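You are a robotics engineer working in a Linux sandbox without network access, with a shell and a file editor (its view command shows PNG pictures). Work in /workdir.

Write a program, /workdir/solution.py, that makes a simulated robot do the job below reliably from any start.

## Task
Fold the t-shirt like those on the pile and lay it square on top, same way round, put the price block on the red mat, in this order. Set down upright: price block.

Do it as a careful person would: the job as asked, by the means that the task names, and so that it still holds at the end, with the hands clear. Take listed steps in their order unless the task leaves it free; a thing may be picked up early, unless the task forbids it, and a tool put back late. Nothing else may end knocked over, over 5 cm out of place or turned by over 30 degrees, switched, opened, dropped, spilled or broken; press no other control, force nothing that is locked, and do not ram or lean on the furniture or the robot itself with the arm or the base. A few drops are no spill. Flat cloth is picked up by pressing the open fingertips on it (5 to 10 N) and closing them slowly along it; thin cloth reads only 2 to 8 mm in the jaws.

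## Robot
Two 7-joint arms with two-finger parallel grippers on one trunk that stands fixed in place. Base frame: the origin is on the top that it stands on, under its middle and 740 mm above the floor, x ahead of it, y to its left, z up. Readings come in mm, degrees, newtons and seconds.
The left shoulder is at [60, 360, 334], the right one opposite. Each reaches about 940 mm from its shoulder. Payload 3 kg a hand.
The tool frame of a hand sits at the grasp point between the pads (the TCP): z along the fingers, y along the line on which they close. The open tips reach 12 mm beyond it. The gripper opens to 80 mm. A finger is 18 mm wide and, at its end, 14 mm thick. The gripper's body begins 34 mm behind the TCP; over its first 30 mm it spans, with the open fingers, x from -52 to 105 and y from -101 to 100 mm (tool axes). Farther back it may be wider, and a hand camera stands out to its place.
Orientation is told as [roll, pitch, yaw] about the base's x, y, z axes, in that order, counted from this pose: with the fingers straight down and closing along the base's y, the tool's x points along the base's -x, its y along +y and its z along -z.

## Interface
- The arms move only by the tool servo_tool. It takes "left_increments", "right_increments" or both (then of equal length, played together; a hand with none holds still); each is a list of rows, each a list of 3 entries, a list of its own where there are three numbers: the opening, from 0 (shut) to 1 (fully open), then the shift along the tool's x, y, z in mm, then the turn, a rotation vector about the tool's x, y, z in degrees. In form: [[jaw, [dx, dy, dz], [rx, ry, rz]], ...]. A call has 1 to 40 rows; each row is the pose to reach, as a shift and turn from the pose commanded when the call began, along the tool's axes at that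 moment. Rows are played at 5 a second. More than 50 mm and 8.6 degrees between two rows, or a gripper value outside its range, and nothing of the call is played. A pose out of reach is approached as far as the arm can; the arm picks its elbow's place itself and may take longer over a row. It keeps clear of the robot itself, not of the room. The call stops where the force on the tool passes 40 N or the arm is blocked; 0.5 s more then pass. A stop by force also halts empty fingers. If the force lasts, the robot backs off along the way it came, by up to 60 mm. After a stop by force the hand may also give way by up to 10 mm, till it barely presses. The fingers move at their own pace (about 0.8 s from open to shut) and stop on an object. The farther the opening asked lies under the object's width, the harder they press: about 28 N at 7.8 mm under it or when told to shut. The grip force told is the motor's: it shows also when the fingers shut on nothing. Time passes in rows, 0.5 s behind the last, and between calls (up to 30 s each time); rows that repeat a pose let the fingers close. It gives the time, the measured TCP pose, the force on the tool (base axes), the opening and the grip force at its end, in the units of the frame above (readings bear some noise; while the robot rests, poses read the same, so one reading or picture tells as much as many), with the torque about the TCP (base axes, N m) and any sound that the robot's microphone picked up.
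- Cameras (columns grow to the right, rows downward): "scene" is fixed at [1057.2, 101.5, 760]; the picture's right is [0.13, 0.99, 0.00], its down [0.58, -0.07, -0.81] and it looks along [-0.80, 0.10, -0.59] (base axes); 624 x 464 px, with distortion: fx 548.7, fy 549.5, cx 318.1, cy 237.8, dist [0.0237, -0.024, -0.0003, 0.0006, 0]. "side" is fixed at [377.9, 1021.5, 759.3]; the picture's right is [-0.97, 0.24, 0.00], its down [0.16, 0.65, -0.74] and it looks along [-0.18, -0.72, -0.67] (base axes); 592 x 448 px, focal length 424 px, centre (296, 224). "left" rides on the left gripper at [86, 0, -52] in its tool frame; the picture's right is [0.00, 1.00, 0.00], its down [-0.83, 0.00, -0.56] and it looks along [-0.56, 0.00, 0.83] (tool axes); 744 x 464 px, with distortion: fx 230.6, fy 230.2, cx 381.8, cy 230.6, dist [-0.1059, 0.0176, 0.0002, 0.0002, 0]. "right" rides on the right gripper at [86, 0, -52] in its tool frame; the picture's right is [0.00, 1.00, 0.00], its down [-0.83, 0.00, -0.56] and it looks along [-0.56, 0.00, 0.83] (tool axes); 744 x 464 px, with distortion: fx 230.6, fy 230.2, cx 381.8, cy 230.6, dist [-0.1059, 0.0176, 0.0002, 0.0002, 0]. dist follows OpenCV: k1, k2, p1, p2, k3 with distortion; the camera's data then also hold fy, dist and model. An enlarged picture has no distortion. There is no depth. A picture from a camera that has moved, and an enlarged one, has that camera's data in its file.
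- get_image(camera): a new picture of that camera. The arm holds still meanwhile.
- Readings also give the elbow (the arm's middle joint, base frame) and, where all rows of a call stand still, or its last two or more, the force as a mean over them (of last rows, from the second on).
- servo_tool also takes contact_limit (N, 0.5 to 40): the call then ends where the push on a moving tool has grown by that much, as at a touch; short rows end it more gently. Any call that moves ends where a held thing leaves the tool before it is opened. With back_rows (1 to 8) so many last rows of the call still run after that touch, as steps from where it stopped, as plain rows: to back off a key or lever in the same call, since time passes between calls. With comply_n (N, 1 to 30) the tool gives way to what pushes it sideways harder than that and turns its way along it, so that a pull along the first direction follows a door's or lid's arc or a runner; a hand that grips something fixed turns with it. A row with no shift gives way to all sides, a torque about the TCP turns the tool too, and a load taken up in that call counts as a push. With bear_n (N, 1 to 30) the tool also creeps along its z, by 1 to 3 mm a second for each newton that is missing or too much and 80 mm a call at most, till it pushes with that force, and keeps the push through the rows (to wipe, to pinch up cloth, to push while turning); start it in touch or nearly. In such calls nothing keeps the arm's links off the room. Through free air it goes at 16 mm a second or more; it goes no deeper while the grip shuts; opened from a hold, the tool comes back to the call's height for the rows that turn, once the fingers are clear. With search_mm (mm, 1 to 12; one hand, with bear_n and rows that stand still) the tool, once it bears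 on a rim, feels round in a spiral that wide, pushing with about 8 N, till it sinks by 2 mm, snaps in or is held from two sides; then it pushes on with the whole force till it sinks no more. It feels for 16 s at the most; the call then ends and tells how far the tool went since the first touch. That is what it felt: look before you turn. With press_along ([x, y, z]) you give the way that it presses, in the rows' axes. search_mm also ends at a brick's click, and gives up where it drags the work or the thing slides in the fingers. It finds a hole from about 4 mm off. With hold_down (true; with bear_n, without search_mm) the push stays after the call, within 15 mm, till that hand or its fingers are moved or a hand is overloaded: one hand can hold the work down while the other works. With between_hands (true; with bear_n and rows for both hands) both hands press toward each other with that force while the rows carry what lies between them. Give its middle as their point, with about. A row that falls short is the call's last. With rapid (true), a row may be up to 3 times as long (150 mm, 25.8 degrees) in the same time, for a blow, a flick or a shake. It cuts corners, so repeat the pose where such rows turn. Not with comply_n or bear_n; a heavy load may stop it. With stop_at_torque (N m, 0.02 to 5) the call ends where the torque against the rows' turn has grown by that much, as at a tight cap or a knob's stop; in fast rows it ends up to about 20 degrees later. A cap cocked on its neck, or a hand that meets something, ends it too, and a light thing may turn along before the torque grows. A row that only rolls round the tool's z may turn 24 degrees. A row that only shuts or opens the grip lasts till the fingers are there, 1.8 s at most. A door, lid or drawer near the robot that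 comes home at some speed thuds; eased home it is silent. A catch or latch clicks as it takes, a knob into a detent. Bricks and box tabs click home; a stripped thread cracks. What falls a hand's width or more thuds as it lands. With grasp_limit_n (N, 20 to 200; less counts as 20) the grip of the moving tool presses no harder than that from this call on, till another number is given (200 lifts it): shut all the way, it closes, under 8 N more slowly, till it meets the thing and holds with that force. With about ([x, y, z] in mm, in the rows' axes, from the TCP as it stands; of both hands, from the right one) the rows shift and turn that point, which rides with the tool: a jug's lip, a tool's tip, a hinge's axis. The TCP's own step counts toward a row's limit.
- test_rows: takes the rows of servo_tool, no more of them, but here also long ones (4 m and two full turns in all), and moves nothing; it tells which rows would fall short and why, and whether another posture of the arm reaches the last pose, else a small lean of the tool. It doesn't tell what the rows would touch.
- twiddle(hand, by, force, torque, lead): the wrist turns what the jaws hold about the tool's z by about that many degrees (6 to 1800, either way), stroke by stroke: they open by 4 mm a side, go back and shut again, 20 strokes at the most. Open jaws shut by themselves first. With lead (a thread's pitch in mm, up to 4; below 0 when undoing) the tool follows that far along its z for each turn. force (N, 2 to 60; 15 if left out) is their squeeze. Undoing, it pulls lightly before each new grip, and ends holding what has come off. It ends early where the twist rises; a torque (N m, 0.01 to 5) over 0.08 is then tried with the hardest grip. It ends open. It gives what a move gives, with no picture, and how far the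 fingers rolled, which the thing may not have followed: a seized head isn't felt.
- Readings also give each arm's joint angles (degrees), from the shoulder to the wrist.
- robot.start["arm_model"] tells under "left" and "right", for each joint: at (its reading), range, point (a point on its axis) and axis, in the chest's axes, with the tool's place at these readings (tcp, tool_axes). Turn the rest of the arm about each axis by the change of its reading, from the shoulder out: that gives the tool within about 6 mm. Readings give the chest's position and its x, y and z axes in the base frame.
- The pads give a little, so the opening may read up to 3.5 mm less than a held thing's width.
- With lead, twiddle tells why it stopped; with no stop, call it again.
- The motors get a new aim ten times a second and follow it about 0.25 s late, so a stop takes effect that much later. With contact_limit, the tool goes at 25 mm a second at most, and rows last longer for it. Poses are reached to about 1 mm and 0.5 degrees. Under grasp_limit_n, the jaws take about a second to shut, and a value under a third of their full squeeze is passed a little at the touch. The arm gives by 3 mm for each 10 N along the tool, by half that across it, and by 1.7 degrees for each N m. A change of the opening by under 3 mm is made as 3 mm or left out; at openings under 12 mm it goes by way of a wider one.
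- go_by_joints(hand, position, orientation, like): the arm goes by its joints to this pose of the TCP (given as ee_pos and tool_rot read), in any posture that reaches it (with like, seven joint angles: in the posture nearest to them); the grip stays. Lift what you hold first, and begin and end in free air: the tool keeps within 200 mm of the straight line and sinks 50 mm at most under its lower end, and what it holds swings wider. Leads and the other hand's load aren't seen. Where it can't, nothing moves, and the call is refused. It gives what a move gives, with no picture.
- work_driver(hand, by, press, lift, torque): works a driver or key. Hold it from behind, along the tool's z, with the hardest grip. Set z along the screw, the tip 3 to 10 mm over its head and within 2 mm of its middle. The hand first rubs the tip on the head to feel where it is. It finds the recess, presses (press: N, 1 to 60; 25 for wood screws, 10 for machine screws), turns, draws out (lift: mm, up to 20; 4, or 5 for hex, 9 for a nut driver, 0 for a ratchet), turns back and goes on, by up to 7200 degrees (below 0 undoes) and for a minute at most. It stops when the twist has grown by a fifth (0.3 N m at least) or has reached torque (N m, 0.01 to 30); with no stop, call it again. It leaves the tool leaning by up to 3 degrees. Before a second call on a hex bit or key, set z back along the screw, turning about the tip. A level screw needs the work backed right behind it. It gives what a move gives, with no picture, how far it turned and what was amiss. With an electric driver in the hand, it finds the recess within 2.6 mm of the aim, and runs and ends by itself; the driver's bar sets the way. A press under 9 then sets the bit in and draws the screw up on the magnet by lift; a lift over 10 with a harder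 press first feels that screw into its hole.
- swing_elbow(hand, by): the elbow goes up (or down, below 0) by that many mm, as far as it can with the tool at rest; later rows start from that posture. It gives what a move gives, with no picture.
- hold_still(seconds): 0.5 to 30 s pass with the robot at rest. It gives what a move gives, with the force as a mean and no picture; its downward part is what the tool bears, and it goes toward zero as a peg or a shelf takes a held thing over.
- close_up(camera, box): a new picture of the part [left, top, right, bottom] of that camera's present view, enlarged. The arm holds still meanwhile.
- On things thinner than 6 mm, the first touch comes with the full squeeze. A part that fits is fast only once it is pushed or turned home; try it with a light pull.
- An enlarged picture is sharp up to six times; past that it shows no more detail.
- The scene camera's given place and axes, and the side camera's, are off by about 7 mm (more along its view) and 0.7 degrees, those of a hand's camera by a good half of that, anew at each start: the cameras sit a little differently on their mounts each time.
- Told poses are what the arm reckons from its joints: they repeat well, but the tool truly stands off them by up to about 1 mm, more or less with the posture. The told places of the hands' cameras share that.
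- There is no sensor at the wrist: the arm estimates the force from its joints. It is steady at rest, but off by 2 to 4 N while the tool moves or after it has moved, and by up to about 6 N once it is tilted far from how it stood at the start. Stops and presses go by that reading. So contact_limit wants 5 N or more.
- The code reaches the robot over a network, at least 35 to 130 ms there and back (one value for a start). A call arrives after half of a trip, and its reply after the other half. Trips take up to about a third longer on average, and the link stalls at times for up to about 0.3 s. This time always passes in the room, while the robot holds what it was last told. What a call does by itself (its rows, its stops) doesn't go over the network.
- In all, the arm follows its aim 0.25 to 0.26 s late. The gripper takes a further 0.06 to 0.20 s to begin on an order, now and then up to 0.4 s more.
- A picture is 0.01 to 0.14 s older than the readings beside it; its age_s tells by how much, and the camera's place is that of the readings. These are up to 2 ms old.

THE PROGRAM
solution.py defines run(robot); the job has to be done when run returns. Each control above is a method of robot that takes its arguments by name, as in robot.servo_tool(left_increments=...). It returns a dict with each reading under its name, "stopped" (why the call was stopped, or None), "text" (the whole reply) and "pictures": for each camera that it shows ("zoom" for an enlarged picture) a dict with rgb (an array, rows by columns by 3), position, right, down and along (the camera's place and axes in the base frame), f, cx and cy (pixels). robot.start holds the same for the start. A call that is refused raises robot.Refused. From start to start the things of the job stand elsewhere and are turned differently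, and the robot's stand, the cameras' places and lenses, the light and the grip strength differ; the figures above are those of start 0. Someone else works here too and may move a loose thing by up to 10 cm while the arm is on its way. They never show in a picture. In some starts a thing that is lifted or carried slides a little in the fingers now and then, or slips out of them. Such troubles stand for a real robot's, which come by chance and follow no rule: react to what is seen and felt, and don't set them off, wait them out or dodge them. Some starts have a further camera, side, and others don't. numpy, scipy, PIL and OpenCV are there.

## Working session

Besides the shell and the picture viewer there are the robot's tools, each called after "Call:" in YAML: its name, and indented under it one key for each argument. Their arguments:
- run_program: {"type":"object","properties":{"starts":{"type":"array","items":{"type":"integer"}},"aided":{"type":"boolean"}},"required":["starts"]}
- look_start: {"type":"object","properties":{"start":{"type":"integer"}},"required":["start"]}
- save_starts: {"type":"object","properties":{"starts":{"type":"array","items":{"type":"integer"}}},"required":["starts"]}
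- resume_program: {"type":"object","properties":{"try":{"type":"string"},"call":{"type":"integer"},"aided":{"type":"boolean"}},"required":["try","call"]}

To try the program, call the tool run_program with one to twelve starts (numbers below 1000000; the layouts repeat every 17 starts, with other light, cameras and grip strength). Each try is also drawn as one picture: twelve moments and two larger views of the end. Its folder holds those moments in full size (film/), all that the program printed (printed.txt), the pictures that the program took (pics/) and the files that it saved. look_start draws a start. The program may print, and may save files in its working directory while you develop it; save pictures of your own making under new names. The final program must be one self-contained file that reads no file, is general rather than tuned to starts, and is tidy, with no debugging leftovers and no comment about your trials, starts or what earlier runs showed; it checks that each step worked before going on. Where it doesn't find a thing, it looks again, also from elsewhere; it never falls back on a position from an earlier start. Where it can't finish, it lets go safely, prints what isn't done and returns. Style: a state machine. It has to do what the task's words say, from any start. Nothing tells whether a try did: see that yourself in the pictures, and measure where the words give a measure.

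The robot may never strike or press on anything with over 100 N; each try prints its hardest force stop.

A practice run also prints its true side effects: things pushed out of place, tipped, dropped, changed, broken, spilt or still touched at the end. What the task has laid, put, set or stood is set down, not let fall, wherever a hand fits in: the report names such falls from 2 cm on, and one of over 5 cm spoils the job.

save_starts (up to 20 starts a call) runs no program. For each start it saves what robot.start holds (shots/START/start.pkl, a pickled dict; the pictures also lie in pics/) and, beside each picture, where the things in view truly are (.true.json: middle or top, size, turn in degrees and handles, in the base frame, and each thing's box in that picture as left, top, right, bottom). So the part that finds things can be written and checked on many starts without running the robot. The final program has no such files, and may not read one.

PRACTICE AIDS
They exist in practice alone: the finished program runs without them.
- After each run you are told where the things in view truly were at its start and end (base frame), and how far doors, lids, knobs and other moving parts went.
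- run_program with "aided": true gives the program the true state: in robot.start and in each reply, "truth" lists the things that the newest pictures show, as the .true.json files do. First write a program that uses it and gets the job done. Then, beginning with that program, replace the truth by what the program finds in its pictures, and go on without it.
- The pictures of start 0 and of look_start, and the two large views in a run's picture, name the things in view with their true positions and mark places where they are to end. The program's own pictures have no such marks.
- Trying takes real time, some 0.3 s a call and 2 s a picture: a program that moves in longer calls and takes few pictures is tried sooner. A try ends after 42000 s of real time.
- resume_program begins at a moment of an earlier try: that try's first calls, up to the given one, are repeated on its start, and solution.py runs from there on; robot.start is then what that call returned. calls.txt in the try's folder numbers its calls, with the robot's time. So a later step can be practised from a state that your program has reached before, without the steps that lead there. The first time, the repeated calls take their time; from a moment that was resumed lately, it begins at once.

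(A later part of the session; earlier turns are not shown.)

```bash
cd /workdir && cat src/00_head.py src/10_arm.py src/20_body.py
```

```text
"""Fold a crumpled t-shirt, lay it on the pile, then put the price block on the red mat.

Lengths are in mm and angles in degrees, in the robot's base frame, unless said otherwise.
"""
import collections
import contextlib
import itertools

import cv2
import numpy as np
from scipy import ndimage, optimize
from scipy.spatial.transform import Rotation

HANDS = ("left", "right")
SIDE = {"left": 1, "right": -1}
OTHER = {"left": "right", "right": "left"}
UP = np.array([0.0, 0.0, 1.0])
POINTING_DOWN = np.diag([-1.0, 1.0, -1.0])
FINGERTIP = 12.0

SHIRT_WIDTH, SHIRT_LENGTH = 315.0, 425.0
FOLDED_WIDTH, FOLDED_LENGTH = 189.0, 229.0
TABLE_SIDES = (-730.0, 900.0)
BLOCK_SIZE = (56.0, 28.0, 36.0)
MAT_SIZE = (100.0, 70.0, 3.0)


class Setback(Exception):
    """A step did not work out; the state machine decides how to go on."""


class NoRoom(Setback):
    """The arms cannot make a move without touching something; nothing has moved."""


class Missed(Setback):
    """A grip took nothing, and all lies as it did."""


def unit(v):
    v = np.asarray(v, float)
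    return v / (np.linalg.norm(v) + 1e-12)


def heading(v):
    return float(np.degrees(np.arctan2(v[1], v[0])))


def direction(angle):
    return np.array([np.cos(np.radians(angle)), np.sin(np.radians(angle))])


def leftward(v):
    return np.array([-v[1], v[0]])


def wrap(angle, period=360.0):
    return (angle + period / 2) % period - period / 2


def at(xy, z):
    return np.array([xy[0], xy[1], z], float)


def turn(axis, angle):
    return Rotation.from_rotvec(unit(axis) * np.radians(angle)).as_matrix()


def tool(yaw, pitch=0.0, roll=0.0):
    """Tool axes. The camera faces `yaw`; a positive pitch swings the fingers back, toward its mount."""
    return Rotation.from_euler("xyz", [roll, pitch, yaw], degrees=True).as_matrix() @ POINTING_DOWN


def jaws_along_x(side, tilt=0.0, swing=0.0, yaw=0.0):
    """Tool axes that close along x, with the camera mounted on `side` (+1 is left).

    `tilt` turns the fingers toward the robot, `swing` turns them to the left between the pads.
    """
    return turn(UP, yaw) @ turn([0, 1, 0], tilt) @ turn([1, 0, 0], swing) @ tool(-90 * side)


def tool_angles(axes):
    return Rotation.from_matrix(axes @ POINTING_DOWN).as_euler("xyz", degrees=True)


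# ---------------------------------------------------------------------------- arm model

class Arm:
    """Kinematics and a sphere model of one arm; all methods take a batch of postures."""

    def __init__(self, model, chest, chest_axes):
        frame = np.array(chest_axes, float).T
        self.zero = np.array(model["at"], float)
        self.low, self.high = np.array(model["range"], float).T
        self.points = np.array(model["point"]) @ frame.T + chest
        self.axes = np.array([unit(a) for a in model["axis"]]) @ frame.T
        self.tcp = frame @ model["tcp"] + chest
        self.tool_axes = Rotation.from_matrix(frame @ np.array(model["tool_axes"]).T).as_matrix()
        self.cross = np.array([np.cross(np.eye(3), a) for a in self.axes])
        self.base = self.points[0, :2]
        self._place_spheres()

    def _place_spheres(self):
        p, a = self.points, self.axes
        upper = p[2] - p[1]
        fore = a[4] * ((p[4] - p[3]) @ a[4])

        def in_tool(x, y, z):
            return self.tcp + self.tool_axes @ [x, y, z]

        spheres = [(0, at(self.base, 60), 76), (0, at(self.base - [55, 0], 20), 88), (0, at(self.base, 140), 66),
                   (1, at(self.base, 220), 72), (1, p[1] + 55 * a[1], 68), (1, p[1] - 55 * a[1], 68),
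                   (2, p[1] + 0.35 * upper, 68), (2, p[1] + 0.6 * upper, 60), (3, p[1] + 0.85 * upper, 62),
                   (3, p[3] + 48 * a[3], 60), (3, p[3] - 48 * a[3], 60),
                   (4, p[4] - 0.85 * fore, 62), (4, p[4] - 0.65 * fore, 58), (5, p[4] - 0.45 * fore, 66)]
        for s in (-1, 1):
            spheres += [(5, p[4] - 0.22 * fore + s * 45 * a[5], 48), (5, p[4] + s * 42 * a[5], 56)]
        spheres += [(6, in_tool(0, 0, -245), 50), (6, in_tool(0, 0, -190), 50), (7, in_tool(0, 0, -130), 62)]
        self.first_hand_sphere = len(spheres)
        spheres += [(7, in_tool(0, y, -66), 34) for y in (-78, -40, 0, 40, 78)]
        spheres += [(7, in_tool(-35, 0, -55), 22), (7, in_tool(50, 0, -62), 18), (7, in_tool(88, 0, -54), 20),
                    (7, in_tool(0, 0, -18), 17)]
        self.link = np.array([s[0] for s in spheres])
        self.centres = np.array([s[1] for s in spheres])
        self.radii = np.array([s[2] for s in spheres], float)

    def _links(self, q):
        angle = np.radians(q - self.zero)[:, :, None, None]
        spin = np.eye(3) + np.sin(angle) * self.cross + (1 - np.cos(angle)) * (self.cross @ self.cross)
        shift = self.points - np.einsum("njab,jb->nja", spin, self.points)
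        rot, pos = np.empty((len(q), 8, 3, 3)), np.zeros((len(q), 8, 3))
        rot[:, 0] = np.eye(3)
        for j in range(7):
            pos[:, j + 1] = pos[:, j] + np.einsum("nab,nb->na", rot[:, j], shift[:, j])
            rot[:, j + 1] = rot[:, j] @ spin[:, j]
        return rot, pos

    def pose(self, q):
        rot, pos = self._links(q)
        return rot[:, 7] @ self.tcp + pos[:, 7], rot[:, 7] @ self.tool_axes

    def spheres(self, q):
        rot, pos = self._links(q)
        return np.einsum("nsab,sb->nsa", rot[:, self.link], self.centres) + pos[:, self.link]

    def step(self, q, position, axes, limit=25.0):
        """One least-squares step toward a pose, as the servo takes it; also gives the miss before it."""
        rot, pos = self._links(q)
        tcp = rot[:, 7] @ self.tcp + pos[:, 7]
        joint_axes = np.einsum("njab,jb->nja", rot[:, :7], self.axes)
        joint_points = np.einsum("njab,jb->nja", rot[:, :7], self.points) + pos[:, :7]
        jac = np.concatenate([np.cross(joint_axes, tcp[:, None] - joint_points) / 300, joint_axes], 2)
        twist = Rotation.from_matrix(axes @ (rot[:, 7] @ self.tool_axes).transpose(0, 2, 1)).as_rotvec()
        error = np.concatenate([(position - tcp) / 300, twist], 1)
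        gram = jac.transpose(0, 2, 1) @ jac + 1e-4 * np.eye(6)
        dq = np.degrees(jac @ np.linalg.solve(gram, error[:, :, None]))[:, :, 0]
        dq *= np.minimum(1, limit / (np.abs(dq).max(1, keepdims=True) + 1e-9))
        return np.clip(q + dq, self.low, self.high), 300 * np.linalg.norm(error, axis=1)

    def seeds(self, position):
        """Postures from which to search for a pose: the elbow up, and swung to either side."""
        sign = np.sign(self.axes[0, 2])
        bearing = sign * heading(position[:2] - self.base)
        return np.array([[bearing + swing, -15, -swing, 135, wrist, 55, -45] for swing, wrist in
                         ((0, 0), (-30, 0), (30, 0), (-60, 0), (60, 0), (-30, 70), (30, -70))], float)

    def solve(self, q, position, axes):
        """Postures that reach the poses, found from the postures q, and by how much they miss."""
        q = np.clip(q, self.low, self.high)
        now = self.pose(q)[1]
        local = now.transpose(0, 2, 1) @ axes
        roll = np.degrees(np.arctan2(local[:, 1, 0] - local[:, 0, 1], local[:, 0, 0] + local[:, 1, 1]))
        middle = (self.low[6] + self.high[6]) / 2
        q[:, 6] = middle + wrap(q[:, 6] + roll * np.sign(self.axes[6] @ self.tool_axes[:, 2]) - middle)
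        for _ in range(14):
            q, miss = self.step(q, position, axes)
        return q, miss

    def follow(self, q, positions, axes):
        """Postures along paths of poses (batch by row), and the worst miss on each."""
        postures = []
        for k in range(positions.shape[1]):
            q, _ = self.step(q, positions[:, k], axes[:, k])
            q, _ = self.step(q, positions[:, k], axes[:, k])
            postures.append(q)
        postures = np.stack(postures, 1)
        reached = self.pose(postures.reshape(-1, 7))[0].reshape(positions.shape)
        return postures, np.linalg.norm(reached - positions, axis=2).max(1)


def distances(a, b):
    """Between all points of two sets, for a batch of such pairs."""
    square = (a ** 2).sum(2)[:, :, None] + (b ** 2).sum(2)[:, None] - 2 * a @ b.transpose(0, 2, 1)
    return np.sqrt(np.maximum(square, 0))


class Room:
    """Clearances of the arms from themselves, the trunk, the walls, the table and the pile."""

    TRUNK = np.array([[0, 0, 15, 46], [25, 0, 80, 32], [-20, 0, 80, 36], [-75, 0, 80, 36]]
                     + [[-0.22 * z, 0, z, 22] for z in range(120, 1000, 40)], float)

    def __init__(self, arms):
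        self.arms = arms
        self.back_wall = -200.0
        self.side_walls = [TABLE_SIDES[0], 1100.0]
        self.pile, self.pile_top = None, 0.0
        self.front_edge = np.inf

    def clearance(self, hand, q):
        """Least free distance of each posture; near a joint's limit, a degree counts as 3 mm."""
        arm = self.arms[hand]
        centres, radii = arm.spheres(q), arm.radii
        moving, wrist = arm.link >= 2, arm.link >= 5
        c, r = centres[:, moving], radii[moving]
        gaps = [(distances(c, self.TRUNK[None, :, :3]) - r[:, None] - self.TRUNK[:, 3]).min((1, 2)),
                (c[:, :, 0] - r).min(1) - self.back_wall,
                (c[:, :, 1] - r).min(1) - self.side_walls[0],
                self.side_walls[1] - (c[:, :, 1] + r).max(1),
                3 * (np.hypot(np.maximum(c[:, :-1, 0] - self.front_edge, 0), np.maximum(c[:, :-1, 2], 0)) - r[:-1]).min(1),
                3 * np.minimum(q - arm.low, arm.high - q).min(1)]
        foot = arm.link <= 1
        gaps.append((distances(centres[:, wrist], centres[:, foot]) - radii[wrist, None] - radii[foot]).min((1, 2)))
        if self.pile is not None:
            outside = np.dstack([np.abs(self.pile.local(c[:, :, :2])) - [FOLDED_LENGTH / 2, FOLDED_WIDTH / 2],
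                                 c[:, :, 2] - self.pile_top])
            gaps.append(2 * (np.linalg.norm(np.maximum(outside, 0), axis=2) - r).min(1))
        return np.min(gaps, 0)

    def between(self, q):
        """Least free distance between the two arms, beyond the margin that the robot itself keeps."""
        left, right = self.arms["left"], self.arms["right"]
        a, b = left.spheres(q["left"]), right.spheres(q["right"])
        return (distances(a, b) - left.radii[:, None] - right.radii).min((1, 2)) - 20


# ---------------------------------------------------------------------------- motion

class Way:
    """A waypoint of one hand. What is left out stays as it was; `step` is the travel per row."""

    def __init__(self, position=None, axes=None, jaw=None, step=45.0, rows=1):
        self.position = None if position is None else np.array(position, float)
        self.axes, self.jaw, self.step, self.rows = axes, jaw, step, rows


def filled(ways, position, axes, jaw):
    """The waypoints with nothing left out."""
    full = []
    for way in ways:
        position = position if way.position is None else way.position
        axes = axes if way.axes is None else way.axes
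        jaw = jaw if way.jaw is None else way.jaw
        full.append(Way(position, axes, jaw, way.step, way.rows))
    return full


def rows_needed(a, b, step=None, spin=7.5):
    angle = np.degrees(Rotation.from_matrix(a.axes.T @ b.axes).magnitude())
    return int(np.ceil(max(np.linalg.norm(b.position - a.position) / (step or b.step), angle / spin, 1)))


def sampled(ways, counts):
    """Positions, axes and openings of the rows that lead through the waypoints, from the first on."""
    positions, axes, jaws = [], [], []
    for a, b, count in zip(ways, ways[1:], counts):
        share = np.arange(1, count + 1)[:, None] / count
        twist = Rotation.from_matrix(a.axes.T @ b.axes).as_rotvec()
        positions.append(a.position + share * (b.position - a.position))
        axes.append(a.axes @ Rotation.from_rotvec(share * twist).as_matrix())
        jaws += [b.jaw] * count
    return np.concatenate(positions), np.concatenate(axes), jaws


Ranking = collections.namedtuple("Ranking", "option postures clearance cost")


class Plan:
    """For each hand that takes part: the option chosen, its waypoints and the postures along them."""

    def __init__(self, option, ways, postures, clearance):
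        self.option, self.ways, self.postures, self.clearance = option, ways, postures, clearance

    def part(self, first, last=None):
        return {hand: ways[first:last] for hand, ways in self.ways.items()}


class Body:
    """The robot's two arms: readings, planned moves and pictures."""

    AMPLE, TIGHTEST = 35.0, -14.0

    def __init__(self, robot):
        self.robot = robot
        self.reading = dict(robot.start)
        chest = np.array(self.reading["chest position"], float)
        self.arms = {h: Arm(robot.start["arm_model"][h], chest, self.reading["chest axes"]) for h in HANDS}
        self.room = Room(self.arms)
        self.jaw = {h: 1.0 if self.gap(h) > 20 else 0.0 for h in HANDS}
        self.aim = {h: None for h in HANDS}

    def position(self, hand):
        return np.array(self.reading[hand + "_ee_pos"], float)

    def axes(self, hand):
        roll, pitch, yaw = self.reading[hand + "_tool_rot"]
        return tool(yaw, pitch, roll)

    def posture(self, hand):
        return np.array(self.reading[hand + "_joint angles"], float)

    def gap(self, hand):
        return self.reading[hand + "_finger_gap"]

    def grip(self, hand):
        return self.reading[hand + "_grip_force"]

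    def force(self, hand):
        return np.array(self.reading[hand + "_contact_force"], float)

    def here(self, hand):
        """The pose last commanded; after a stop, the measured one."""
        position, axes = self.aim[hand] or (self.position(hand), self.axes(hand))
        return Way(position, axes, self.jaw[hand])

    def call(self, control, **arguments):
        try:
            reply = getattr(self.robot, control)(**arguments)
        except self.robot.Refused as refusal:
            raise NoRoom("the robot refused a call: %s" % refusal) from None
        self.reading.update(reply)
        return reply

    def holds(self, hand):
        return self.jaw[hand] == 0 and 0.6 < self.gap(hand) < 65

    def wait(self, seconds):
        self.call("hold_still", seconds=seconds)

    def move(self, ways, may_stop=False, **options):
        """Plays the hands' waypoints in step with each other. Tells whether they were played to the end."""
        length = max(len(w) for w in ways.values())
        full = {}
        for hand, given in ways.items():
            now = self.here(hand)
            full[hand] = [now] + filled(list(given) + [Way()] * (length - len(given)), now.position, now.axes, now.jaw)
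        counts = [max(max(rows_needed(w[k], w[k + 1]), w[k + 1].rows) for w in full.values()) for k in range(length)]
        paths = {hand: sampled(w, counts) for hand, w in full.items()}
        for first in range(0, sum(counts), 40):
            rows, part = {}, slice(first, first + 40)
            for hand, (positions, axes, jaws) in paths.items():
                now = self.here(hand)
                shifts = (positions[part] - now.position) @ now.axes
                turns = Rotation.from_matrix(now.axes.T @ axes[part]).as_rotvec(degrees=True)
                rows[hand + "_increments"] = [[float(j), s.tolist(), t.tolist()]
                                              for j, s, t in zip(jaws[part], shifts, turns)]
            stopped = self.call("servo_tool", **rows, **options)["stopped"]
            for hand, (positions, axes, jaws) in paths.items():
                self.aim[hand], self.jaw[hand] = (positions[part][-1], axes[part][-1]), jaws[part][-1]
            if "bear_n" not in options and max(np.linalg.norm(self.aim[h][0] - self.position(h)) for h in paths) > 15:
                stopped = stopped or "a hand fell short of its pose"
            if stopped or "bear_n" in options:
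                self.aim.update(dict.fromkeys(paths))
            if stopped and not may_stop:
                raise Setback(stopped)
            if stopped:
                return False
        return True

    def spin_by(self, hand, angle, rows):
        """Turns a tool that points down about the vertical, in longer rows than other turns may take."""
        now = self.here(hand)
        sense = now.axes[2, 2]
        shares = list(np.arange(1, rows + 1) / rows) + [1.0] * 4
        increments = [[float(now.jaw), [0, 0, 0], [0, 0, float(np.sign(sense) * angle * share)]] for share in shares]
        self.aim[hand] = None
        stopped = self.call("servo_tool", **{hand + "_increments": increments})["stopped"]
        if stopped:
            raise Setback(stopped)

    def plan(self, options, costs=None, placed=()):
        """Picks, for each hand, the list of waypoints and the posture that keep clearest.

        Hands in `placed` go on from where they are; the others begin at their first waypoint in any posture.
        A hand that takes no part is reckoned to be at rest, unless it holds something or the others are placed.
        """
        full = {}
        for hand, lists in options.items():
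            now = self.here(hand)
            full[hand] = [filled(([now] if hand in placed else ways[:1]) + list(ways), now.position, now.axes, now.jaw)
                          for ways in lists]
        everything = [ways for lists in full.values() for ways in lists]
        counts = [max(rows_needed(w[k], w[k + 1], 40.0, 15.0) for w in everything) for k in range(len(everything[0]) - 1)]
        ranked = {}
        for hand in HANDS:
            if hand in full:
                ranked[hand] = self._rank(hand, full[hand], counts, (costs or {}).get(hand), hand in placed)
            else:
                still = self.posture(hand) if placed or self.holds(hand) else self.rest_posture(hand)
                ranked[hand] = Ranking([None], np.tile(still, (1, sum(counts), 1)), np.array([self.AMPLE]), np.zeros(1))
        _, clearance, picks = max((self._partner(ranked, "left", k, 60) for k in range(len(ranked["left"].cost[:60]))),
                                  key=lambda pair: pair[0])
        for hand in HANDS * 2:
            _, clearance, picks = self._partner(ranked, hand, picks[hand], 400)
        option = {hand: ranked[hand].option[picks[hand]] for hand in options}
        plan = Plan(option, {hand: options[hand][option[hand]] for hand in options},
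                    {hand: ranked[hand].postures[picks[hand]] for hand in options}, clearance)
        explain(self, "", plan)
        if plan.clearance < self.TIGHTEST:
            raise NoRoom("the arms have no room for the move")
        return plan

    def _rank(self, hand, lists, counts, costs, placed):
        arm = self.arms[hand]
        paths = [sampled(ways, counts) for ways in lists]
        seeds = self.posture(hand)[None] if placed else arm.seeds(lists[0][0].position)
        index = np.repeat(np.arange(len(lists)), len(seeds))
        positions, axes = np.array([p[0] for p in paths])[index], np.array([p[1] for p in paths])[index]
        q = np.tile(seeds, (len(lists), 1))
        if not placed:
            q, _ = arm.solve(q, positions[:, 0], axes[:, 0])
        postures, miss = arm.follow(q, positions, axes)
        clear = self.room.clearance(hand, postures.reshape(-1, 7)).reshape(len(index), -1).min(1)
        jerk = np.abs(np.diff(postures, axis=1)).max((1, 2), initial=0.0)
        clear = np.minimum(clear, self.AMPLE) - np.where(miss > 3, 50 + miss, 0) - 2 * np.maximum(jerk - 18, 0)
        cost = 0.02 * np.abs(postures[:, 0] - self.posture(hand)).max(1)
        if costs is not None:
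            cost = cost + np.array(costs, float)[index]
        order = np.argsort(cost - clear)
        return Ranking(index[order], postures[order], clear[order], cost[order])

    def _partner(self, ranked, hand, pick, count):
        """Of the other hand's first `count` paths, the best one to go with a path of this hand."""
        mine, theirs = ranked[hand], ranked[OTHER[hand]]
        paths = theirs.postures[:count]
        apart = self.room.between({hand: np.tile(mine.postures[pick], (len(paths), 1)), OTHER[hand]: paths.reshape(-1, 7)})
        clear = np.minimum(apart.reshape(len(paths), -1).min(1), np.minimum(theirs.clearance[:count], mine.clearance[pick]))
        score = clear - theirs.cost[:count] - mine.cost[pick]
        best = np.argmax(score)
        return score[best], clear[best], {hand: pick, OTHER[hand]: best}

    def _sweep(self, hand, a, b, other, floor, apart):
        """By how much the way by the joints between two postures is tighter than it has to be."""
        q = np.linspace(a, b, 16)
        clear = np.minimum(self.room.clearance(hand, q), 2 * (self.arms[hand].pose(q)[0][:, 2] - floor) + self.AMPLE)
        return min(clear.min() - np.clip(min(clear[0], clear[-1]), 0, 20),
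                   self.room.between({hand: q, OTHER[hand]: other[None]}).min() - apart)

    def _route(self, hand, now, goal, other, apart):
        """The postures that lead from one to another with the most room, and the margin that they leave."""
        arm = self.arms[hand]
        if np.abs(goal - now).max() < 1.5:
            return 0.0, []
        ends = arm.pose(np.array([now, goal]))[0]
        floor = min(ends[:, 2].min(), 130)
        best = (self._sweep(hand, now, goal, other, floor, apart), [goal])
        if best[0] > -6:
            return best
        lifted = [arm.solve(q[None].copy(), at(p + 60 * unit(at(p[:2] - arm.base, 0)), max(p[2] + 100, 280)),
                            arm.pose(q[None])[1])[0][0] for q, p in zip((now, goal), ends)]
        rest = self.rest_posture(hand)
        for stops in ([lifted[0]], [lifted[1]], lifted, [rest], [lifted[0], rest, lifted[1]]):
            chain = [now] + stops + [goal]
            margin = min(self._sweep(hand, a, b, other, floor, apart) for a, b in zip(chain, chain[1:]))
            if margin > best[0]:
                best = (margin, stops + [goal])
            if margin > -6:
                break
        return best

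    def rest_posture(self, hand):
        """The arm straight ahead of its own base, the hand high and clear of the middle."""
        arm = self.arms[hand]
        position = at(arm.base + [400, 0], 360)
        return arm.solve(arm.seeds(position)[:1], position, tool(0))[0][0]

    def _legs(self, goals, roundabout):
        """Moves of one arm at a time that lead to the goals, in an order that leaves the arms room."""
        now = {h: self.posture(h) for h in HANDS}
        apart = min(25, *(self.room.between({h: q.get(h, now[h])[None] for h in HANDS})[0] for q in (now, goals)))
        orders = [[(a, goals.get(a)), (b, goals.get(b))] for a, b in (HANDS, HANDS[::-1])]
        orders += [[(b, self.rest_posture(b))] + order for order, b in zip(orders, HANDS[::-1])]
        orders += [[(a, self.rest_posture(a))] + order for order, a in zip(orders[2:], HANDS)]
        best = None
        for order in orders[4 if roundabout else 0:]:
            postures, margin, legs = dict(now), 0.0, []
            for hand, goal in order:
                if goal is not None and (hand in goals or not self.holds(hand)):
                    room, stops = self._route(hand, postures[hand], goal, postures[OTHER[hand]], apart)
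                    postures[hand], margin, legs = goal, min(margin, room), legs + [(hand, q) for q in stops]
            if best is None or margin > best[0]:
                best = (margin, legs)
            if margin > -6:
                break
        return best[1]

    def travel(self, goals, roundabout=False):
        """Takes arms by their joints to postures; where the robot finds no way, by way of rest."""
        for hand, q in self._legs(goals, roundabout):
            position, axes = (value[0] for value in self.arms[hand].pose(q[None]))
            self.aim[hand] = None
            try:
                stopped = self.call("go_by_joints", hand=hand, position=position.tolist(),
                                    orientation=tool_angles(axes).tolist(), like=q.tolist())["stopped"]
            except NoRoom as refusal:
                print("REFUSED", refusal, hand, self.posture(hand), q)
                if not roundabout:
                    return self.travel(goals, True)
                stopped = not self.move({hand: [Way(position, axes)]}, may_stop=True)
            if stopped:
                raise Setback("the %s arm was stopped on its way" % hand)

    def rest(self, *hands):
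        self.travel({hand: self.rest_posture(hand) for hand in hands})

    def begin(self, plan):
        """Takes the plan's hands to its start; an empty hand that has no part in it goes to rest."""
        goals = {hand: self.rest_posture(hand) for hand in HANDS if not self.holds(hand)}
        self.travel({**goals, **{hand: postures[0] for hand, postures in plan.postures.items()}})
```

```bash
cd /workdir && cat src/30_picture.py src/40_find.py src/45_slab.py; cat dev/devtools.py dev/e23.py dev/story.sh dev/ed.py mk.sh
```

```text
# ---------------------------------------------------------------------------- pictures

class Picture:
    """A picture with its camera's geometry. `grey` is the colour of the table top in this camera."""

    def __init__(self, data, grey=None):
        self.rgb = np.asarray(data["rgb"], np.float32)
        self.position = np.array(data["position"], float)
        self.frame = np.array([data["right"], data["down"], data["along"]], float)
        self.focal = np.array([data["f"], data.get("fy", data["f"])])
        self.centre = np.array([data["cx"], data["cy"]])
        self.dist = np.array(data.get("dist", np.zeros(5)), float)
        self.grey = self._table_colour() if grey is None else grey

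    def _table_colour(self):
        points = Grid((60, 400), (-700, 800), 10).points(0)
        colours = self.sample(self.rgb, points)[self.sees(points)]
        if len(colours) < 50:
            colours = self.rgb.reshape(-1, 3)[::50]
        spread = np.ptp(colours, axis=1) / (colours.sum(1) + 1)
        return np.median(colours[spread <= np.percentile(spread, 60)], axis=0) + 1

    def project(self, points):
        """Pixels of points; those behind the camera or far off its axis land outside the picture."""
        local = (np.asarray(points, float) - self.position) @ self.frame.T
        depth = np.maximum(local[..., 2], 1e-3)
        x, y = local[..., 0] / depth, local[..., 1] / depth
        r2 = x * x + y * y
        k1, k2, p1, p2, k3 = self.dist
        scale = 1 + r2 * (k1 + r2 * (k2 + r2 * k3))
        bent = np.stack([x * scale + 2 * p1 * x * y + p2 * (r2 + 2 * x * x),
                         y * scale + p1 * (r2 + 2 * y * y) + 2 * p2 * x * y], -1)
        widest = 1.5 * ((self.centre / self.focal) ** 2).sum()
        return np.where((r2 < widest)[..., None], bent * self.focal + self.centre, -1e4)

    def sees(self, points):
        pixels = self.project(points)
        return ((pixels > 1) & (pixels < np.array(self.rgb.shape[1::-1]) - 2)).all(-1)

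    def sample(self, image, points):
        """The values that an image of the picture's size has at a 2-D array of points in the room."""
        pixels = self.project(points).astype(np.float32)
        return cv2.remap(np.asarray(image, np.float32), pixels[..., 0], pixels[..., 1], cv2.INTER_LINEAR)

    def colours(self, points=None):
        return Colours((self.rgb if points is None else self.sample(self.rgb, points)) / self.grey)


class Colours:
    """Sorts the pixels of a white-balanced image by colour; the table top has a brightness of 1."""

    def __init__(self, image):
        image = cv2.GaussianBlur(image.astype(np.float32), (0, 0), 0.7)
        self.brightness = image.mean(2)
        r, g, b = np.moveaxis(image / (image.sum(2, keepdims=True) + 0.06), 2, 0)
        hue = self.hue = (g - b) / np.maximum(r - b, 0.01)
        self.yellow = (r - b > 0.2) & (hue > 0.54) & (hue < 0.76)
        self.wood = (r - b > 0.12) & (hue > 0.33) & (hue <= 0.54)
        self.tan = (r - b > 0.1) & (hue > 0.33) & (hue < 0.8)
        self.red = (r - b > 0.2) & (hue <= 0.33)
        self.blue = (b - r > 0.055) & (g - r > 0.03) & (self.brightness > 0.3)
        self.print = self.red | self.blue
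        self.cloth = self.yellow | self.print | (self.wood & grown(self.red, 3))


class Grid:
    """A raster of a level rectangle: rows run along x, columns along y."""

    def __init__(self, x_range, y_range, cell=2.0):
        self.origin, self.cell = np.array([x_range[0], y_range[0]], float), cell
        self.xy = np.stack(np.meshgrid(np.arange(*x_range, cell), np.arange(*y_range, cell), indexing="ij"), -1)

    def points(self, z):
        return np.dstack([self.xy, np.full(self.xy.shape[:2], float(z))])

    def outline(self, mask):
        contours = cv2.findContours(mask.astype(np.uint8), cv2.RETR_EXTERNAL, cv2.CHAIN_APPROX_NONE)[0]
        return self.origin + self.cell * max(contours, key=len)[:, 0, ::-1]

    def lookup(self, mask, xy):
        index = np.round((np.asarray(xy) - self.origin) / self.cell).astype(int)
        inside = ((index >= 0) & (index < mask.shape)).all(-1)
        index = np.clip(index, 0, np.array(mask.shape) - 1)
        return mask[index[..., 0], index[..., 1]] * inside


def disc(radius):
    return cv2.getStructuringElement(cv2.MORPH_ELLIPSE, (2 * int(radius) + 1,) * 2)


def grown(mask, radius):
    return cv2.dilate(mask.astype(np.uint8), disc(radius)) > 0


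def opened(mask, radius):
    return cv2.morphologyEx(mask.astype(np.uint8), cv2.MORPH_OPEN, disc(radius)) > 0


def closed(mask, radius):
    return cv2.morphologyEx(mask.astype(np.uint8), cv2.MORPH_CLOSE, disc(radius)) > 0


def pieces(mask, least=1):
    """The connected pieces of a mask, the largest first."""
    labels, count = ndimage.label(mask)
    sizes = np.bincount(labels.ravel(), minlength=count + 1)[1:]
    return [labels == k + 1 for k in np.argsort(-sizes) if sizes[k] >= least]


def largest(mask):
    labels, count = ndimage.label(mask)
    return labels == 1 + np.argmax(np.bincount(labels.ravel(), minlength=2)[1:])


# ---------------------------------------------------------------------------- finding things in pictures

class Box:
    """A rectangle seen from above: `along` is the direction of its length."""

    def __init__(self, points, angle):
        self.angle, self.along = angle, direction(angle)
        self.across = leftward(self.along)
        local = points @ np.array([self.along, self.across]).T
        low, high = local.min(0), local.max(0)
        self.length, self.width = high - low
        self.centre = (low + high) / 2 @ np.array([self.along, self.across])

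    @classmethod
    def narrowest(cls, points, near=0.0, span=90.0):
        hull = cv2.convexHull(points.astype(np.float32))[:, 0].astype(float)
        return min((cls(hull, near + step) for step in np.arange(-span, span, 0.5)), key=lambda box: box.width)

    def point(self, along, across=0.0):
        return self.centre + along * self.along + across * self.across

    def local(self, xy):
        return (np.asarray(xy) - self.centre) @ np.array([self.along, self.across]).T


class Patch:
    """One connected piece of a colour on a level raster."""

    def __init__(self, grid, mask):
        self.grid, self.mask = grid, ndimage.binary_fill_holes(mask)
        self.outline = grid.outline(self.mask)
        self.centre = grid.xy[self.mask].mean(0)
        self.area = self.mask.sum() * grid.cell ** 2

    def covers(self, xy):
        return self.grid.lookup(self.mask, xy)

    def fullness(self, radius):
        """For each point of the outline, the share of a disc round it that the patch covers."""
        kernel = disc(radius / self.grid.cell).astype(np.float32)
        share = cv2.filter2D(self.mask.astype(np.float32), -1, kernel / kernel.sum(), borderType=cv2.BORDER_CONSTANT)
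        return self.grid.lookup(share, self.outline)


class Overhead:
    """A picture from above, laid on the level plane at height z."""

    def __init__(self, picture, z, front_edge, cell=2.0):
        reach = min(0.9 * (picture.position[2] - z), 460)
        x, y = picture.position[:2]
        self.grid = Grid((max(x - reach, -120), min(x + reach, front_edge + 70)), (y - reach, y + reach), cell)
        self.colours = picture.colours(self.grid.points(z))

    def patches(self, mask, least, most=np.inf):
        found = [Patch(self.grid, piece) for piece in pieces(mask, least / self.grid.cell ** 2)]
        return [patch for patch in found if patch.area <= most]

    def red_patches(self):
        """The red patches as two lists: suns printed on a shirt, and those that lie by themselves."""
        suns, others = [], []
        for patch in self.patches(opened(self.colours.red, 3 / self.grid.cell), 600):
            ring = grown(patch.mask, 12 / self.grid.cell) & ~grown(patch.mask, 5 / self.grid.cell)
            printed = self.colours.yellow[ring].mean() > 0.45 and np.median(self.colours.hue[patch.mask]) > 0.125
            (suns if printed else others).append(patch)
        return suns, others

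    def garments(self):
        mask = self.colours.cloth
        for patch in self.red_patches()[1]:
            mask = mask & ~grown(patch.mask, 5 / self.grid.cell)
        return self.patches(closed(opened(mask, 1), 5 / self.grid.cell), 12000)

    def prints(self):
        """For each print that shows: the middle of its sun and the rectangle round its waves."""
        found = []
        for sun in self.red_patches()[0]:
            waves = self.grid.xy[opened(self.colours.blue, 1) & (np.linalg.norm(self.grid.xy - sun.centre, axis=2) < 115)]
            if len(waves) * self.grid.cell ** 2 > 500:
                found.append((sun, Box.narrowest(waves, heading(waves.mean(0) - sun.centre) + 90, 20)))
        return found


def find_slab(picture, front_edge, base, near=None):
    """A pressed shirt of the pile that lies at height `base`, told by its flat and whole print."""
    slabs = [Slab(sun.centre - Slab.SUN * direction(waves.angle - 90), waves.angle - 90, base)
             for sun, waves in Overhead(picture, base + Slab.THICKNESS, front_edge).prints()
             if 1600 < sun.area < 2600 and 112 < waves.length < 140 and 44 < waves.width < 70]
    return next((slab for slab in slabs if near is None or np.linalg.norm(slab.centre - near) < 130), None)


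def find_shirt(picture, front_edge, slabs, z):
    """The largest garment that is none of the given pressed shirts."""
    view = Overhead(picture, z, front_edge)
    for garment in view.garments():
        if not any(garment.covers(slab.centre) or np.linalg.norm(garment.centre - slab.centre) < 130 for slab in slabs):
            garment.view = view
            garment.sun = next((sun for sun in view.red_patches()[0] if garment.covers(sun.centre)), None)
            return garment
    return None


def find_mat(picture, front_edge):
    area = MAT_SIZE[0] * MAT_SIZE[1]
    for patch in Overhead(picture, MAT_SIZE[2], front_edge, cell=1.0).red_patches()[1]:
        if 0.45 * area < patch.area < 1.4 * area:
            return Box.narrowest(patch.outline)
    return None


def find_block(picture, front_edge):
    """The top of the upright price block."""
    view = Overhead(picture, BLOCK_SIZE[2], front_edge, cell=1.0)
    x, y = np.moveaxis(view.grid.xy, 2, 0)
    mask = view.colours.tan & (x < front_edge + 10) & (y > TABLE_SIDES[0]) & (y < TABLE_SIDES[1])
    for patch in view.garments():
        mask &= ~grown(patch.mask, 4)
    boxes = []
    for patch in view.patches(closed(opened(mask, 3), 3), 600, 4500):
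        lit = view.colours.brightness > 0.72 * np.percentile(view.colours.brightness[patch.mask], 80)
        boxes += [Box.narrowest(top.outline) for top in view.patches(opened(patch.mask & lit, 3), 500)[:1]]
    boxes = [box for box in boxes if 40 < box.length < 80 and 14 < box.width < 50]
    return min(boxes, key=lambda box: np.hypot(box.length - BLOCK_SIZE[0], box.width - BLOCK_SIZE[1]), default=None)


def find_front_edge(picture):
    """The x at which the table top meets its wooden rim, in a picture taken from beyond it."""
    grid = Grid((300, 700), picture.position[1] + np.array([-200, 200]), 1.0)
    share = picture.colours(grid.points(0)).wood.mean(1)
    if share.max() < 0.4:
        return None
    return float(grid.xy[np.argmax(share > 0.5 * share.max()), 0, 0])


def carved(pictures, grid, heights):
    """The cells of a stack of rasters that show as the largest garment in every picture which has them in view."""
    masks = [ndimage.binary_fill_holes(closed(picture.colours().cloth, 2)) for picture in pictures]
    masks = [mask & largest(grown(mask, 3)) for mask in masks]
    solid = []
    for z in heights:
        points = grid.points(z)
        seen = np.array([picture.sees(points) for picture in pictures])
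        cloth = np.array([picture.sample(mask, points) > 0.4 for picture, mask in zip(pictures, masks)])
        solid.append((cloth | ~seen).all(0) & (seen.sum(0) >= 2))
    return largest(ndimage.binary_opening(solid, np.ones((2, 2, 2))))


def summits(values, places, apart):
    """Indices of the local minima of `values`, the lowest first."""
    order, found = np.argsort(values), []
    for i in order:
        if not np.isfinite(values[i]):
            break
        near = np.linalg.norm(places - places[i], axis=1) < apart
        if values[i] <= values[near].min() and not near[found].any():
            found.append(i)
    return found


def inward_from(shirt, tip):
    """The direction from a point of the outline into the cloth."""
    near = shirt.mask & (np.linalg.norm(shirt.grid.xy - tip, axis=2) < 70)
    return unit(shirt.grid.xy[near].mean(0) - tip)


def find_lobe(heap):
    """Of the three ends that stick out most from a heap, the one that lies by itself: likeliest a sleeve."""
    tips = heap.outline[summits(heap.fullness(60), heap.outline, 50)[:3]]
    return max(tips, key=lambda tip: np.linalg.norm(tips - tip, axis=1).sum())


def find_hanging_tips(pictures, holder):
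    """The lowest points of a shirt that hangs from `holder`, the lowest first."""
    grid = Grid(holder[0] + np.array([-150, 150]), holder[1] + np.array([-150, 150]), 3.0)
    heights = np.arange(max(holder[2] - 580, 80), holder[2] - 220, 3.0)
    solid = carved(pictures, grid, heights)
    bottom = np.where(solid.any(0), heights[solid.argmax(0)], np.inf)
    places, levels = grid.xy[np.isfinite(bottom)], bottom[np.isfinite(bottom)]
    tips = []
    for i in summits(levels, places, 28):
        end = (np.linalg.norm(places - places[i], axis=1) < 28) & (levels < levels[i] + 10)
        tips.append(at(places[end].mean(0), levels[i]))
    return [tip for tip in tips if tip[2] < tips[0][2] + 70]


class NearEdge:
    """The straight stretch of a dragged-out shirt's outline that faces the robot; its left corner comes first."""

    def __init__(self, shirt):
        outline, points = shirt.outline, shirt.grid.xy[shirt.mask]

        def straightness(inward):
            depth, along = outline @ inward, outline @ leftward(inward)
            return len(np.unique(np.round(along[depth < depth.min() + 14] / 6)))
        inward = max(map(direction, np.arange(-15.0, 16.0)), key=straightness)
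        across, front = leftward(inward), (outline @ inward).min()
        widths = [np.ptp(points[np.abs(points @ inward - front - depth) < 4] @ across) for depth in (36, 52, 68)]
        band = outline[outline @ inward < front + 50]
        self.corners = [band[np.argmax(band @ (side * across - inward))] for side in (1, -1)]
        self.is_hem = min(widths) > SHIRT_WIDTH - 40 and max(widths) < SHIRT_WIDTH + 18
        self.is_shoulder = 200 < widths[0] <= SHIRT_WIDTH - 40


class Layout:
    """A shirt that lies lengthwise with its hem toward the robot, measured from the middle of the hem."""

    def __init__(self, shirt):
        self.shirt = shirt
        points = shirt.grid.xy[shirt.mask]
        self.hem, self.along = np.array([points[:, 0].min(), shirt.centre[1]]), np.array([1.0, 0.0])
        self.across = leftward(self.along)
        stations = np.arange(45.0, 215.0, 6.0)
        for _ in range(3):
            middle = [(self.reach(1, a) - self.reach(-1, a)) / 2 for a in stations]
            slope, offset = np.polyfit(stations, middle, 1)
            self.hem = self.hem + offset * self.across
            self.along = unit(self.along + slope * self.across)
            self.across = leftward(self.along)
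            inner = np.abs((points - self.hem) @ self.across) < 60
            self.hem = self.hem + np.percentile((points[inner] - self.hem) @ self.along, 0.5) * self.along
        self.widths = np.array([self.reach(1, a) + self.reach(-1, a) for a in stations])
        self.length = ((points - self.hem) @ self.along).max()

    def point(self, along, across=0.0):
        return self.hem + along * self.along + across * self.across

    def reach(self, side, along):
        """How far the cloth reaches from the middle line to one side."""
        steps = np.arange(0.0, 280.0, 1.0)
        covered = self.shirt.covers(self.point(along) + side * steps[:, None] * self.across)
        return steps[covered].max(initial=0.0)


class Packet(Box):
    """A folded shirt seen from above: `along` runs from the collar to the fold."""

    def __init__(self, shirt):
        super().__init__(shirt.outline, Box.narrowest(shirt.outline, 0.0, 20.0).angle)
        self.fullness = shirt.area / (self.length * self.width)
        self.sides = np.percentile(self.local(shirt.grid.xy[shirt.mask])[:, 1], [2, 98])
        self.sun = None if shirt.sun is None else self.local(shirt.sun.centre)
        self.sun_to_fold = None if shirt.sun is None else self.length / 2 - self.sun[0]

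    def is_neat(self, slack):
        """Whether it is square, of the right size and has its print in the middle, give or take `slack`."""
        if self.sun is None or self.fullness < 0.75 - slack / 300:
            return False
        misses = (abs(self.width - 176) - 24, self.length - 246, abs(self.sun_to_fold - 97) - 25,
                  abs(self.sun[1] - self.sides.mean()) - 26)
        return max(misses) < slack


# ---------------------------------------------------------------------------- carrying a pressed shirt

class Slab:
    """A pressed shirt of the pile that lies at height `base`, and the poses of a hand that holds it by its fold.

    `along` runs from the collar to the fold. The lower finger reaches `depth` under the fold and tips the
    shirt up about its collar end; `slope` is that of the fingers.
    """

    LENGTH, THICKNESS, SUN = 216.0, 21.0, 32.0

    def __init__(self, centre, angle, base):
        self.centre, self.angle, self.base = np.array(centre, float), wrap(angle), base
        self.along = direction(angle)
        self.across = leftward(self.along)

    point, local = Box.point, Box.local

    def is_in_the_middle(self):
        """Whether it lies where the t-shirt is spread out."""
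        return abs(self.centre[1]) < 380

    def shoved_to(self, goal):
        """The side (as a turn from `along`) toward which it is pushed, and its poses on a curve that leads to a goal."""
        side, path = 90 * round(heading(self.local(goal.centre)) / 90), [self]
        while len(path) < 50:
            now = path[-1]
            ahead, gap = direction(now.angle + side), goal.centre - now.centre
            left = gap @ ahead
            if left < 7:
                break
            bend = (6 * (gap @ leftward(ahead)) / left - 2 * np.radians(wrap(goal.angle - now.angle))) / left
            bend = np.clip(bend, -1 / 160, 1 / 160) * (left > 60)
            path.append(Slab(now.centre + 14 * ahead, now.angle + np.degrees(14 * bend), self.base))
        return side, path

    def way(self, side, tipped, slope, opening, depth, forward=0.0, lift=0.0, **more):
        axes = jaws_along_x(side, 90 - slope, 0, self.angle)
        x, z = self.LENGTH * direction(tipped)
        fold = at(self.point(x - self.LENGTH / 2 + forward), self.base + z + lift)
        upward = axes[:, 1] * np.sign(axes[2, 1])
        return Way(fold + (depth - FINGERTIP) * axes[:, 2] + opening / 2 * upward, axes, **more)

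    def hook(self, side, depth, slope, tipped):
        """Open fingers go under the fold and tip the shirt so far that shutting them does the rest."""
        first = min(depth, 44 - 0.45 * slope)
        return [self.way(side, 0, slope, 80, first, 68, 90, jaw=1.0), self.way(side, 0, slope, 80, first, 58, -6),
                self.way(side, 0, slope, 80, first, 0, -6, step=12),
                self.way(side, tipped / 4, (slope + tipped) / 2, 80, (first + depth) / 2, step=8),
                self.way(side, tipped, tipped, self.THICKNESS, depth, step=8)]

    def release(self, side, depth, slope, tipped):
        """The collar end is set down, then the lower finger lets the fold down and comes away from under it."""
        return [self.way(side, tipped, tipped, self.THICKNESS, depth, 0, 25, step=12),
                self.way(side, tipped, tipped, self.THICKNESS, depth, step=8),
                Way(jaw=0.6), Way(jaw=0.8), Way(jaw=1.0, rows=2),
                self.way(side, tipped / 4, (slope + tipped) / 2, 80, (depth + 18) / 2, step=6),
                self.way(side, 0, slope, 80, 18, 0, -5, step=5), self.way(side, 0, slope, 80, 18, 55, -5, step=12),
                self.way(side, 0, slope, 80, 18, 65, 110)]


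import time, pickle, builtins, sys
def print(*a,**k):
    with open("dev.txt","a") as f, np.printoptions(precision=0,suppress=True): builtins.print(*[round(float(x),1) if isinstance(x,(float,np.floating)) else x for x in a],file=f)
class Logged:
    def __init__(self, robot):
        self._r = robot; self.start = robot.start; self.Refused = robot.Refused; self.n=0; self.t=robot.start["clock"]
    def __getattr__(self, name):
        def call(**kw):
            t=time.time()
            r = getattr(self._r, name)(**kw)
            self.n+=1
            with open("log.pkl", "ab") as f: pickle.dump((name, kw, {k: v for k, v in r.items() if k != "pictures"}), f)
            if "clock" in r and name not in ("get_image","close_up"):
                hs=[h for h in HANDS if h+"_increments" in kw or kw.get("hand")==h]
                print("  #%d %s t=%.0f (+%.1f, real %.0f)"%(self.n,name[:5],r["clock"],r["clock"]-self.t,time.time()-t), *["%s %s %s F%s gap %s/%s"%(h[0].upper(),np.round(r[h+"_ee_pos"]).astype(int).tolist(),np.round(r[h+"_tool_rot"]).astype(int).tolist(),np.round(r[h+"_contact_force"]).astype(int).tolist(),r[h+"_finger_gap"],r[h+"_grip_force"]) for h in hs], "STOP "+r["stopped"][:110] if r["stopped"] else "")
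            self.t=r.get("clock",self.t)
            return r
        return call
def tshirt(b):
    ts=[t for t in b.reading.get("truth",[]) if t["name"]=="yellow t-shirt"]
    if ts: b.known=ts[0]; print("  truth",*[np.array(ts[0][k]).astype(int).tolist() for k in ("own_corners","neck","top_z")],ts[0]["lies_open"])
    return getattr(b,"known",None)
def explain(b,name,p):
    room=b.room; out=[]; name=sys._getframe(2).f_code.co_name
    for hand,q in p.postures.items():
        arm=room.arms[hand]; centres,radii=arm.spheres(q),arm.radii
        moving,wrist,foot=arm.link>=2,arm.link>=5,arm.link<=1
        c,r=centres[:,moving],radii[moving]; fixed=room.TRUNK
        own=np.linalg.norm(centres[:,wrist,None]-centres[:,None,foot],axis=3)
        d=dict(trunk=(np.linalg.norm(c[:,:,None]-fixed[:,:3],axis=3)-r[:,None]-fixed[:,3]),back=(c[:,:,0]-r)-room.back_wall,side=(c[:,:,1]-r)-room.side_walls[0],
          table=3*(np.hypot(np.maximum(c[:,:-1,0]-room.front_edge,0),np.maximum(c[:,:-1,2],0))-r[:-1]),joint=3*np.minimum(q-arm.low,arm.high-q),own=own-radii[wrist,None]-radii[foot],jerk=36-2*np.abs(np.diff(q,axis=0,prepend=q[:1]))+35)
        tcp=arm.pose(q)[0]
        for k,v in d.items():
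            if v.min()<15:
                i=np.unravel_index(v.argmin(),v.shape); out.append("%s.%s%s=%d@%s"%(hand[0],k,i[1]+1 if k in("joint","jerk") else "",v.min(),tcp[i[0]].astype(int).tolist()))
    if len(p.postures)==2:
        v=room.between(p.postures)
        if v.min()<25: out.append("between=%d@%s"%(v.min(),room.arms["left"].pose(p.postures["left"])[0][v.argmin()].astype(int).tolist()))
    if name!="look_down" or p.clearance<15: print("PLAN",name,round(p.clearance),{h[0]:int(o) for h,o in p.option.items()},*out)
class Dev(Job):
    def watch(self):
        for c in ("scene","side"):
            try: self.body.call("get_image",camera=c)
            except NoRoom: pass
        tshirt(self.body)
        if self.tray: self.slabs()
    def peek(self,strip):
        p=self.look_down(np.array([self.edge+230.0,strip.point(360)[1]]),300.0)
        g=Grid((self.edge-40,self.edge+120),strip.point(360)[1]+np.array([-130,130]),1.0); m=largest(opened(p.colours(g.points(0)).cloth,2))
        far=np.where(m,g.xy[...,0],0).max(0)-self.edge
        print("overhang",far[50:211:20],"max",far.max(),"median",np.median(far[60:200])); tshirt(self.body)
    def explain(self,e):
        import traceback
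        if not isinstance(e,Setback): print("CRASH",traceback.format_exc())
    def slabs(self): print("  T",*["%s y%s t%s|"%(np.round(x["centre"]).astype(int).tolist(),x.get("yaw"),x.get("tilt")) for x in self.body.reading.get("truth",[]) if x["name"].startswith("folded")])
    def see_slab(self,*a):
        s=super().see_slab(*a); print("slab",s.centre,s.angle); self.slabs(); return s
    def named(self,p):
        t=tshirt(self.body)
        if not t: return ""
        d=np.linalg.norm(np.array(t["own_corners"])[:,:len(p)]-p,axis=1); return "%s(%d)"%(("hem0","hem1","sleeve2","sleeve3")[d.argmin()],d.min())
    def lift(self,hand,s,tip,*a): print("LIFT",hand,tip,self.named(tip),a[-1]); return super().lift(hand,s,tip,*a)
    def choose_tip(self,tips,axis):
        t=super().choose_tip(tips,axis); print("TIPS holder",self.named(self.body.position(self.holder)),[p.astype(int).tolist() for p in tips],"took",t,self.named(t)); return t
    def see_shirt(self,*a):
        s=super().see_shirt(*a); tshirt(self.body); return s
def drive(job,state,most=40):
    n=0
    try:
        while state and n<most:
            print("STATE",state.__name__,"call",job.body.robot.n); job.tries[state]+=1; state=state(); n+=1
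    except Setback as e: print("SETBACK",e); job.watch()
    except Exception:
        import traceback; print(traceback.format_exc())
class Forced(Dev):
    """In three layouts, a restart is forced once, and the try ends when the shirt is flat again."""
    def when(self):
        for p,s in (((64,597),"check_packet"),((167,654),"fold_in_half"),((130,586),"fold_left_side")):
            if np.linalg.norm(self.home.centre-p)<14: return s
    def force(self,name):
        if self.when()==name and not self.tries[self.start_over]: raise Setback("FORCED")
    def check_packet(self): n=super().check_packet(); self.force("check_packet"); return n
    def fold_in_half(self): self.force("fold_in_half"); return super().fold_in_half()
    def fold_left_side(self):
        if self.when() and self.tries[self.start_over]: return None
        self.force("fold_left_side"); return super().fold_left_side()
def run(robot):
    job=Forced(Logged(robot)); job.MOST_RESTARTS=2; job.MOST_TRIES=14; job.MOST_REPEATS=3
    try: job.run()
    except Exception:
        import traceback; print(traceback.format_exc())
    print("END"); job.watch()
#!/bin/sh
# story.sh RUN [starts]: the condensed log
r=$1; shift
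for d in $(if [ $# -gt 0 ]; then for s in "$@"; do echo runs/${r}_start$s; done; else ls -d runs/${r}_*; fi); do echo "== $d"
grep -v '^  #\|^  T\|^PLAN\|^  truth\|^slab\|^edge\|^END' $d/dev.txt | python3 -c "
import sys,re
out=[]
for l in sys.stdin:
    l=l.strip().replace('array','').replace('([','[').replace('])',']').replace('. ',' ').replace('.]',']').replace('.,',',')
    if l.startswith('STATE'): w=l.split(); l=w[1]+'@'+w[3]
    elif l.startswith('TIPS'): l='T:'+l.split()[2]+'>'+l.split()[-1]
    elif l.startswith('FORCED'): l='F:'+l.split()[-1]
    elif l.startswith('LIFT'): l='L:'+l.split()[1][0]+l.split()[-2]
    elif l.startswith('hem'): l='hem:'+'/'.join(x[0] for x in l.split()[-4:-2])
    elif l.startswith('strip'): l='strip'
    elif l.startswith('overhang'): l='oh:'+l.split()[-1]
    elif l.startswith('packet'): l='P:'+'x'.join(l.split(']')[1].split()[1:3])+' F'+l.split()[-1]
    elif l.startswith('block') or l.startswith('[') or l[0].isdigit(): continue
    elif l.startswith('SETBACK'): l='\n  !! '+l[8:110]+'\n '
    out.append(re.sub(' +',' ',l))
print(' ',' '.join(out))"
done
def sub(path, old, new, count=1):
    s=open(path).read()
    assert s.count(old)>=1, (path, old[:60])
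    open(path,'w').write(s.replace(old,new,count))
def between(path, a, b, new):
    s=open(path).read(); i=s.index(a); j=s.index(b,i) if b else len(s)
    open(path,'w').write(s[:i]+new+s[j:])
J='/workdir/src/50_job.py'; P='/workdir/src/60_pile.py'; F='/workdir/src/40_find.py'; B='/workdir/src/20_body.py'; A='/workdir/src/10_arm.py'; H='/workdir/src/00_head.py'; S='/workdir/src/45_slab.py'; C='/workdir/src/30_picture.py'
#!/bin/sh
# usage: mk.sh dev/file.py  -> builds solution.py from the library and an experiment
cd /workdir; cat src/[0-8]*.py dev/devtools.py "$@" > solution.py; python3 -m py_compile solution.py; rm -rf __pycache__
```

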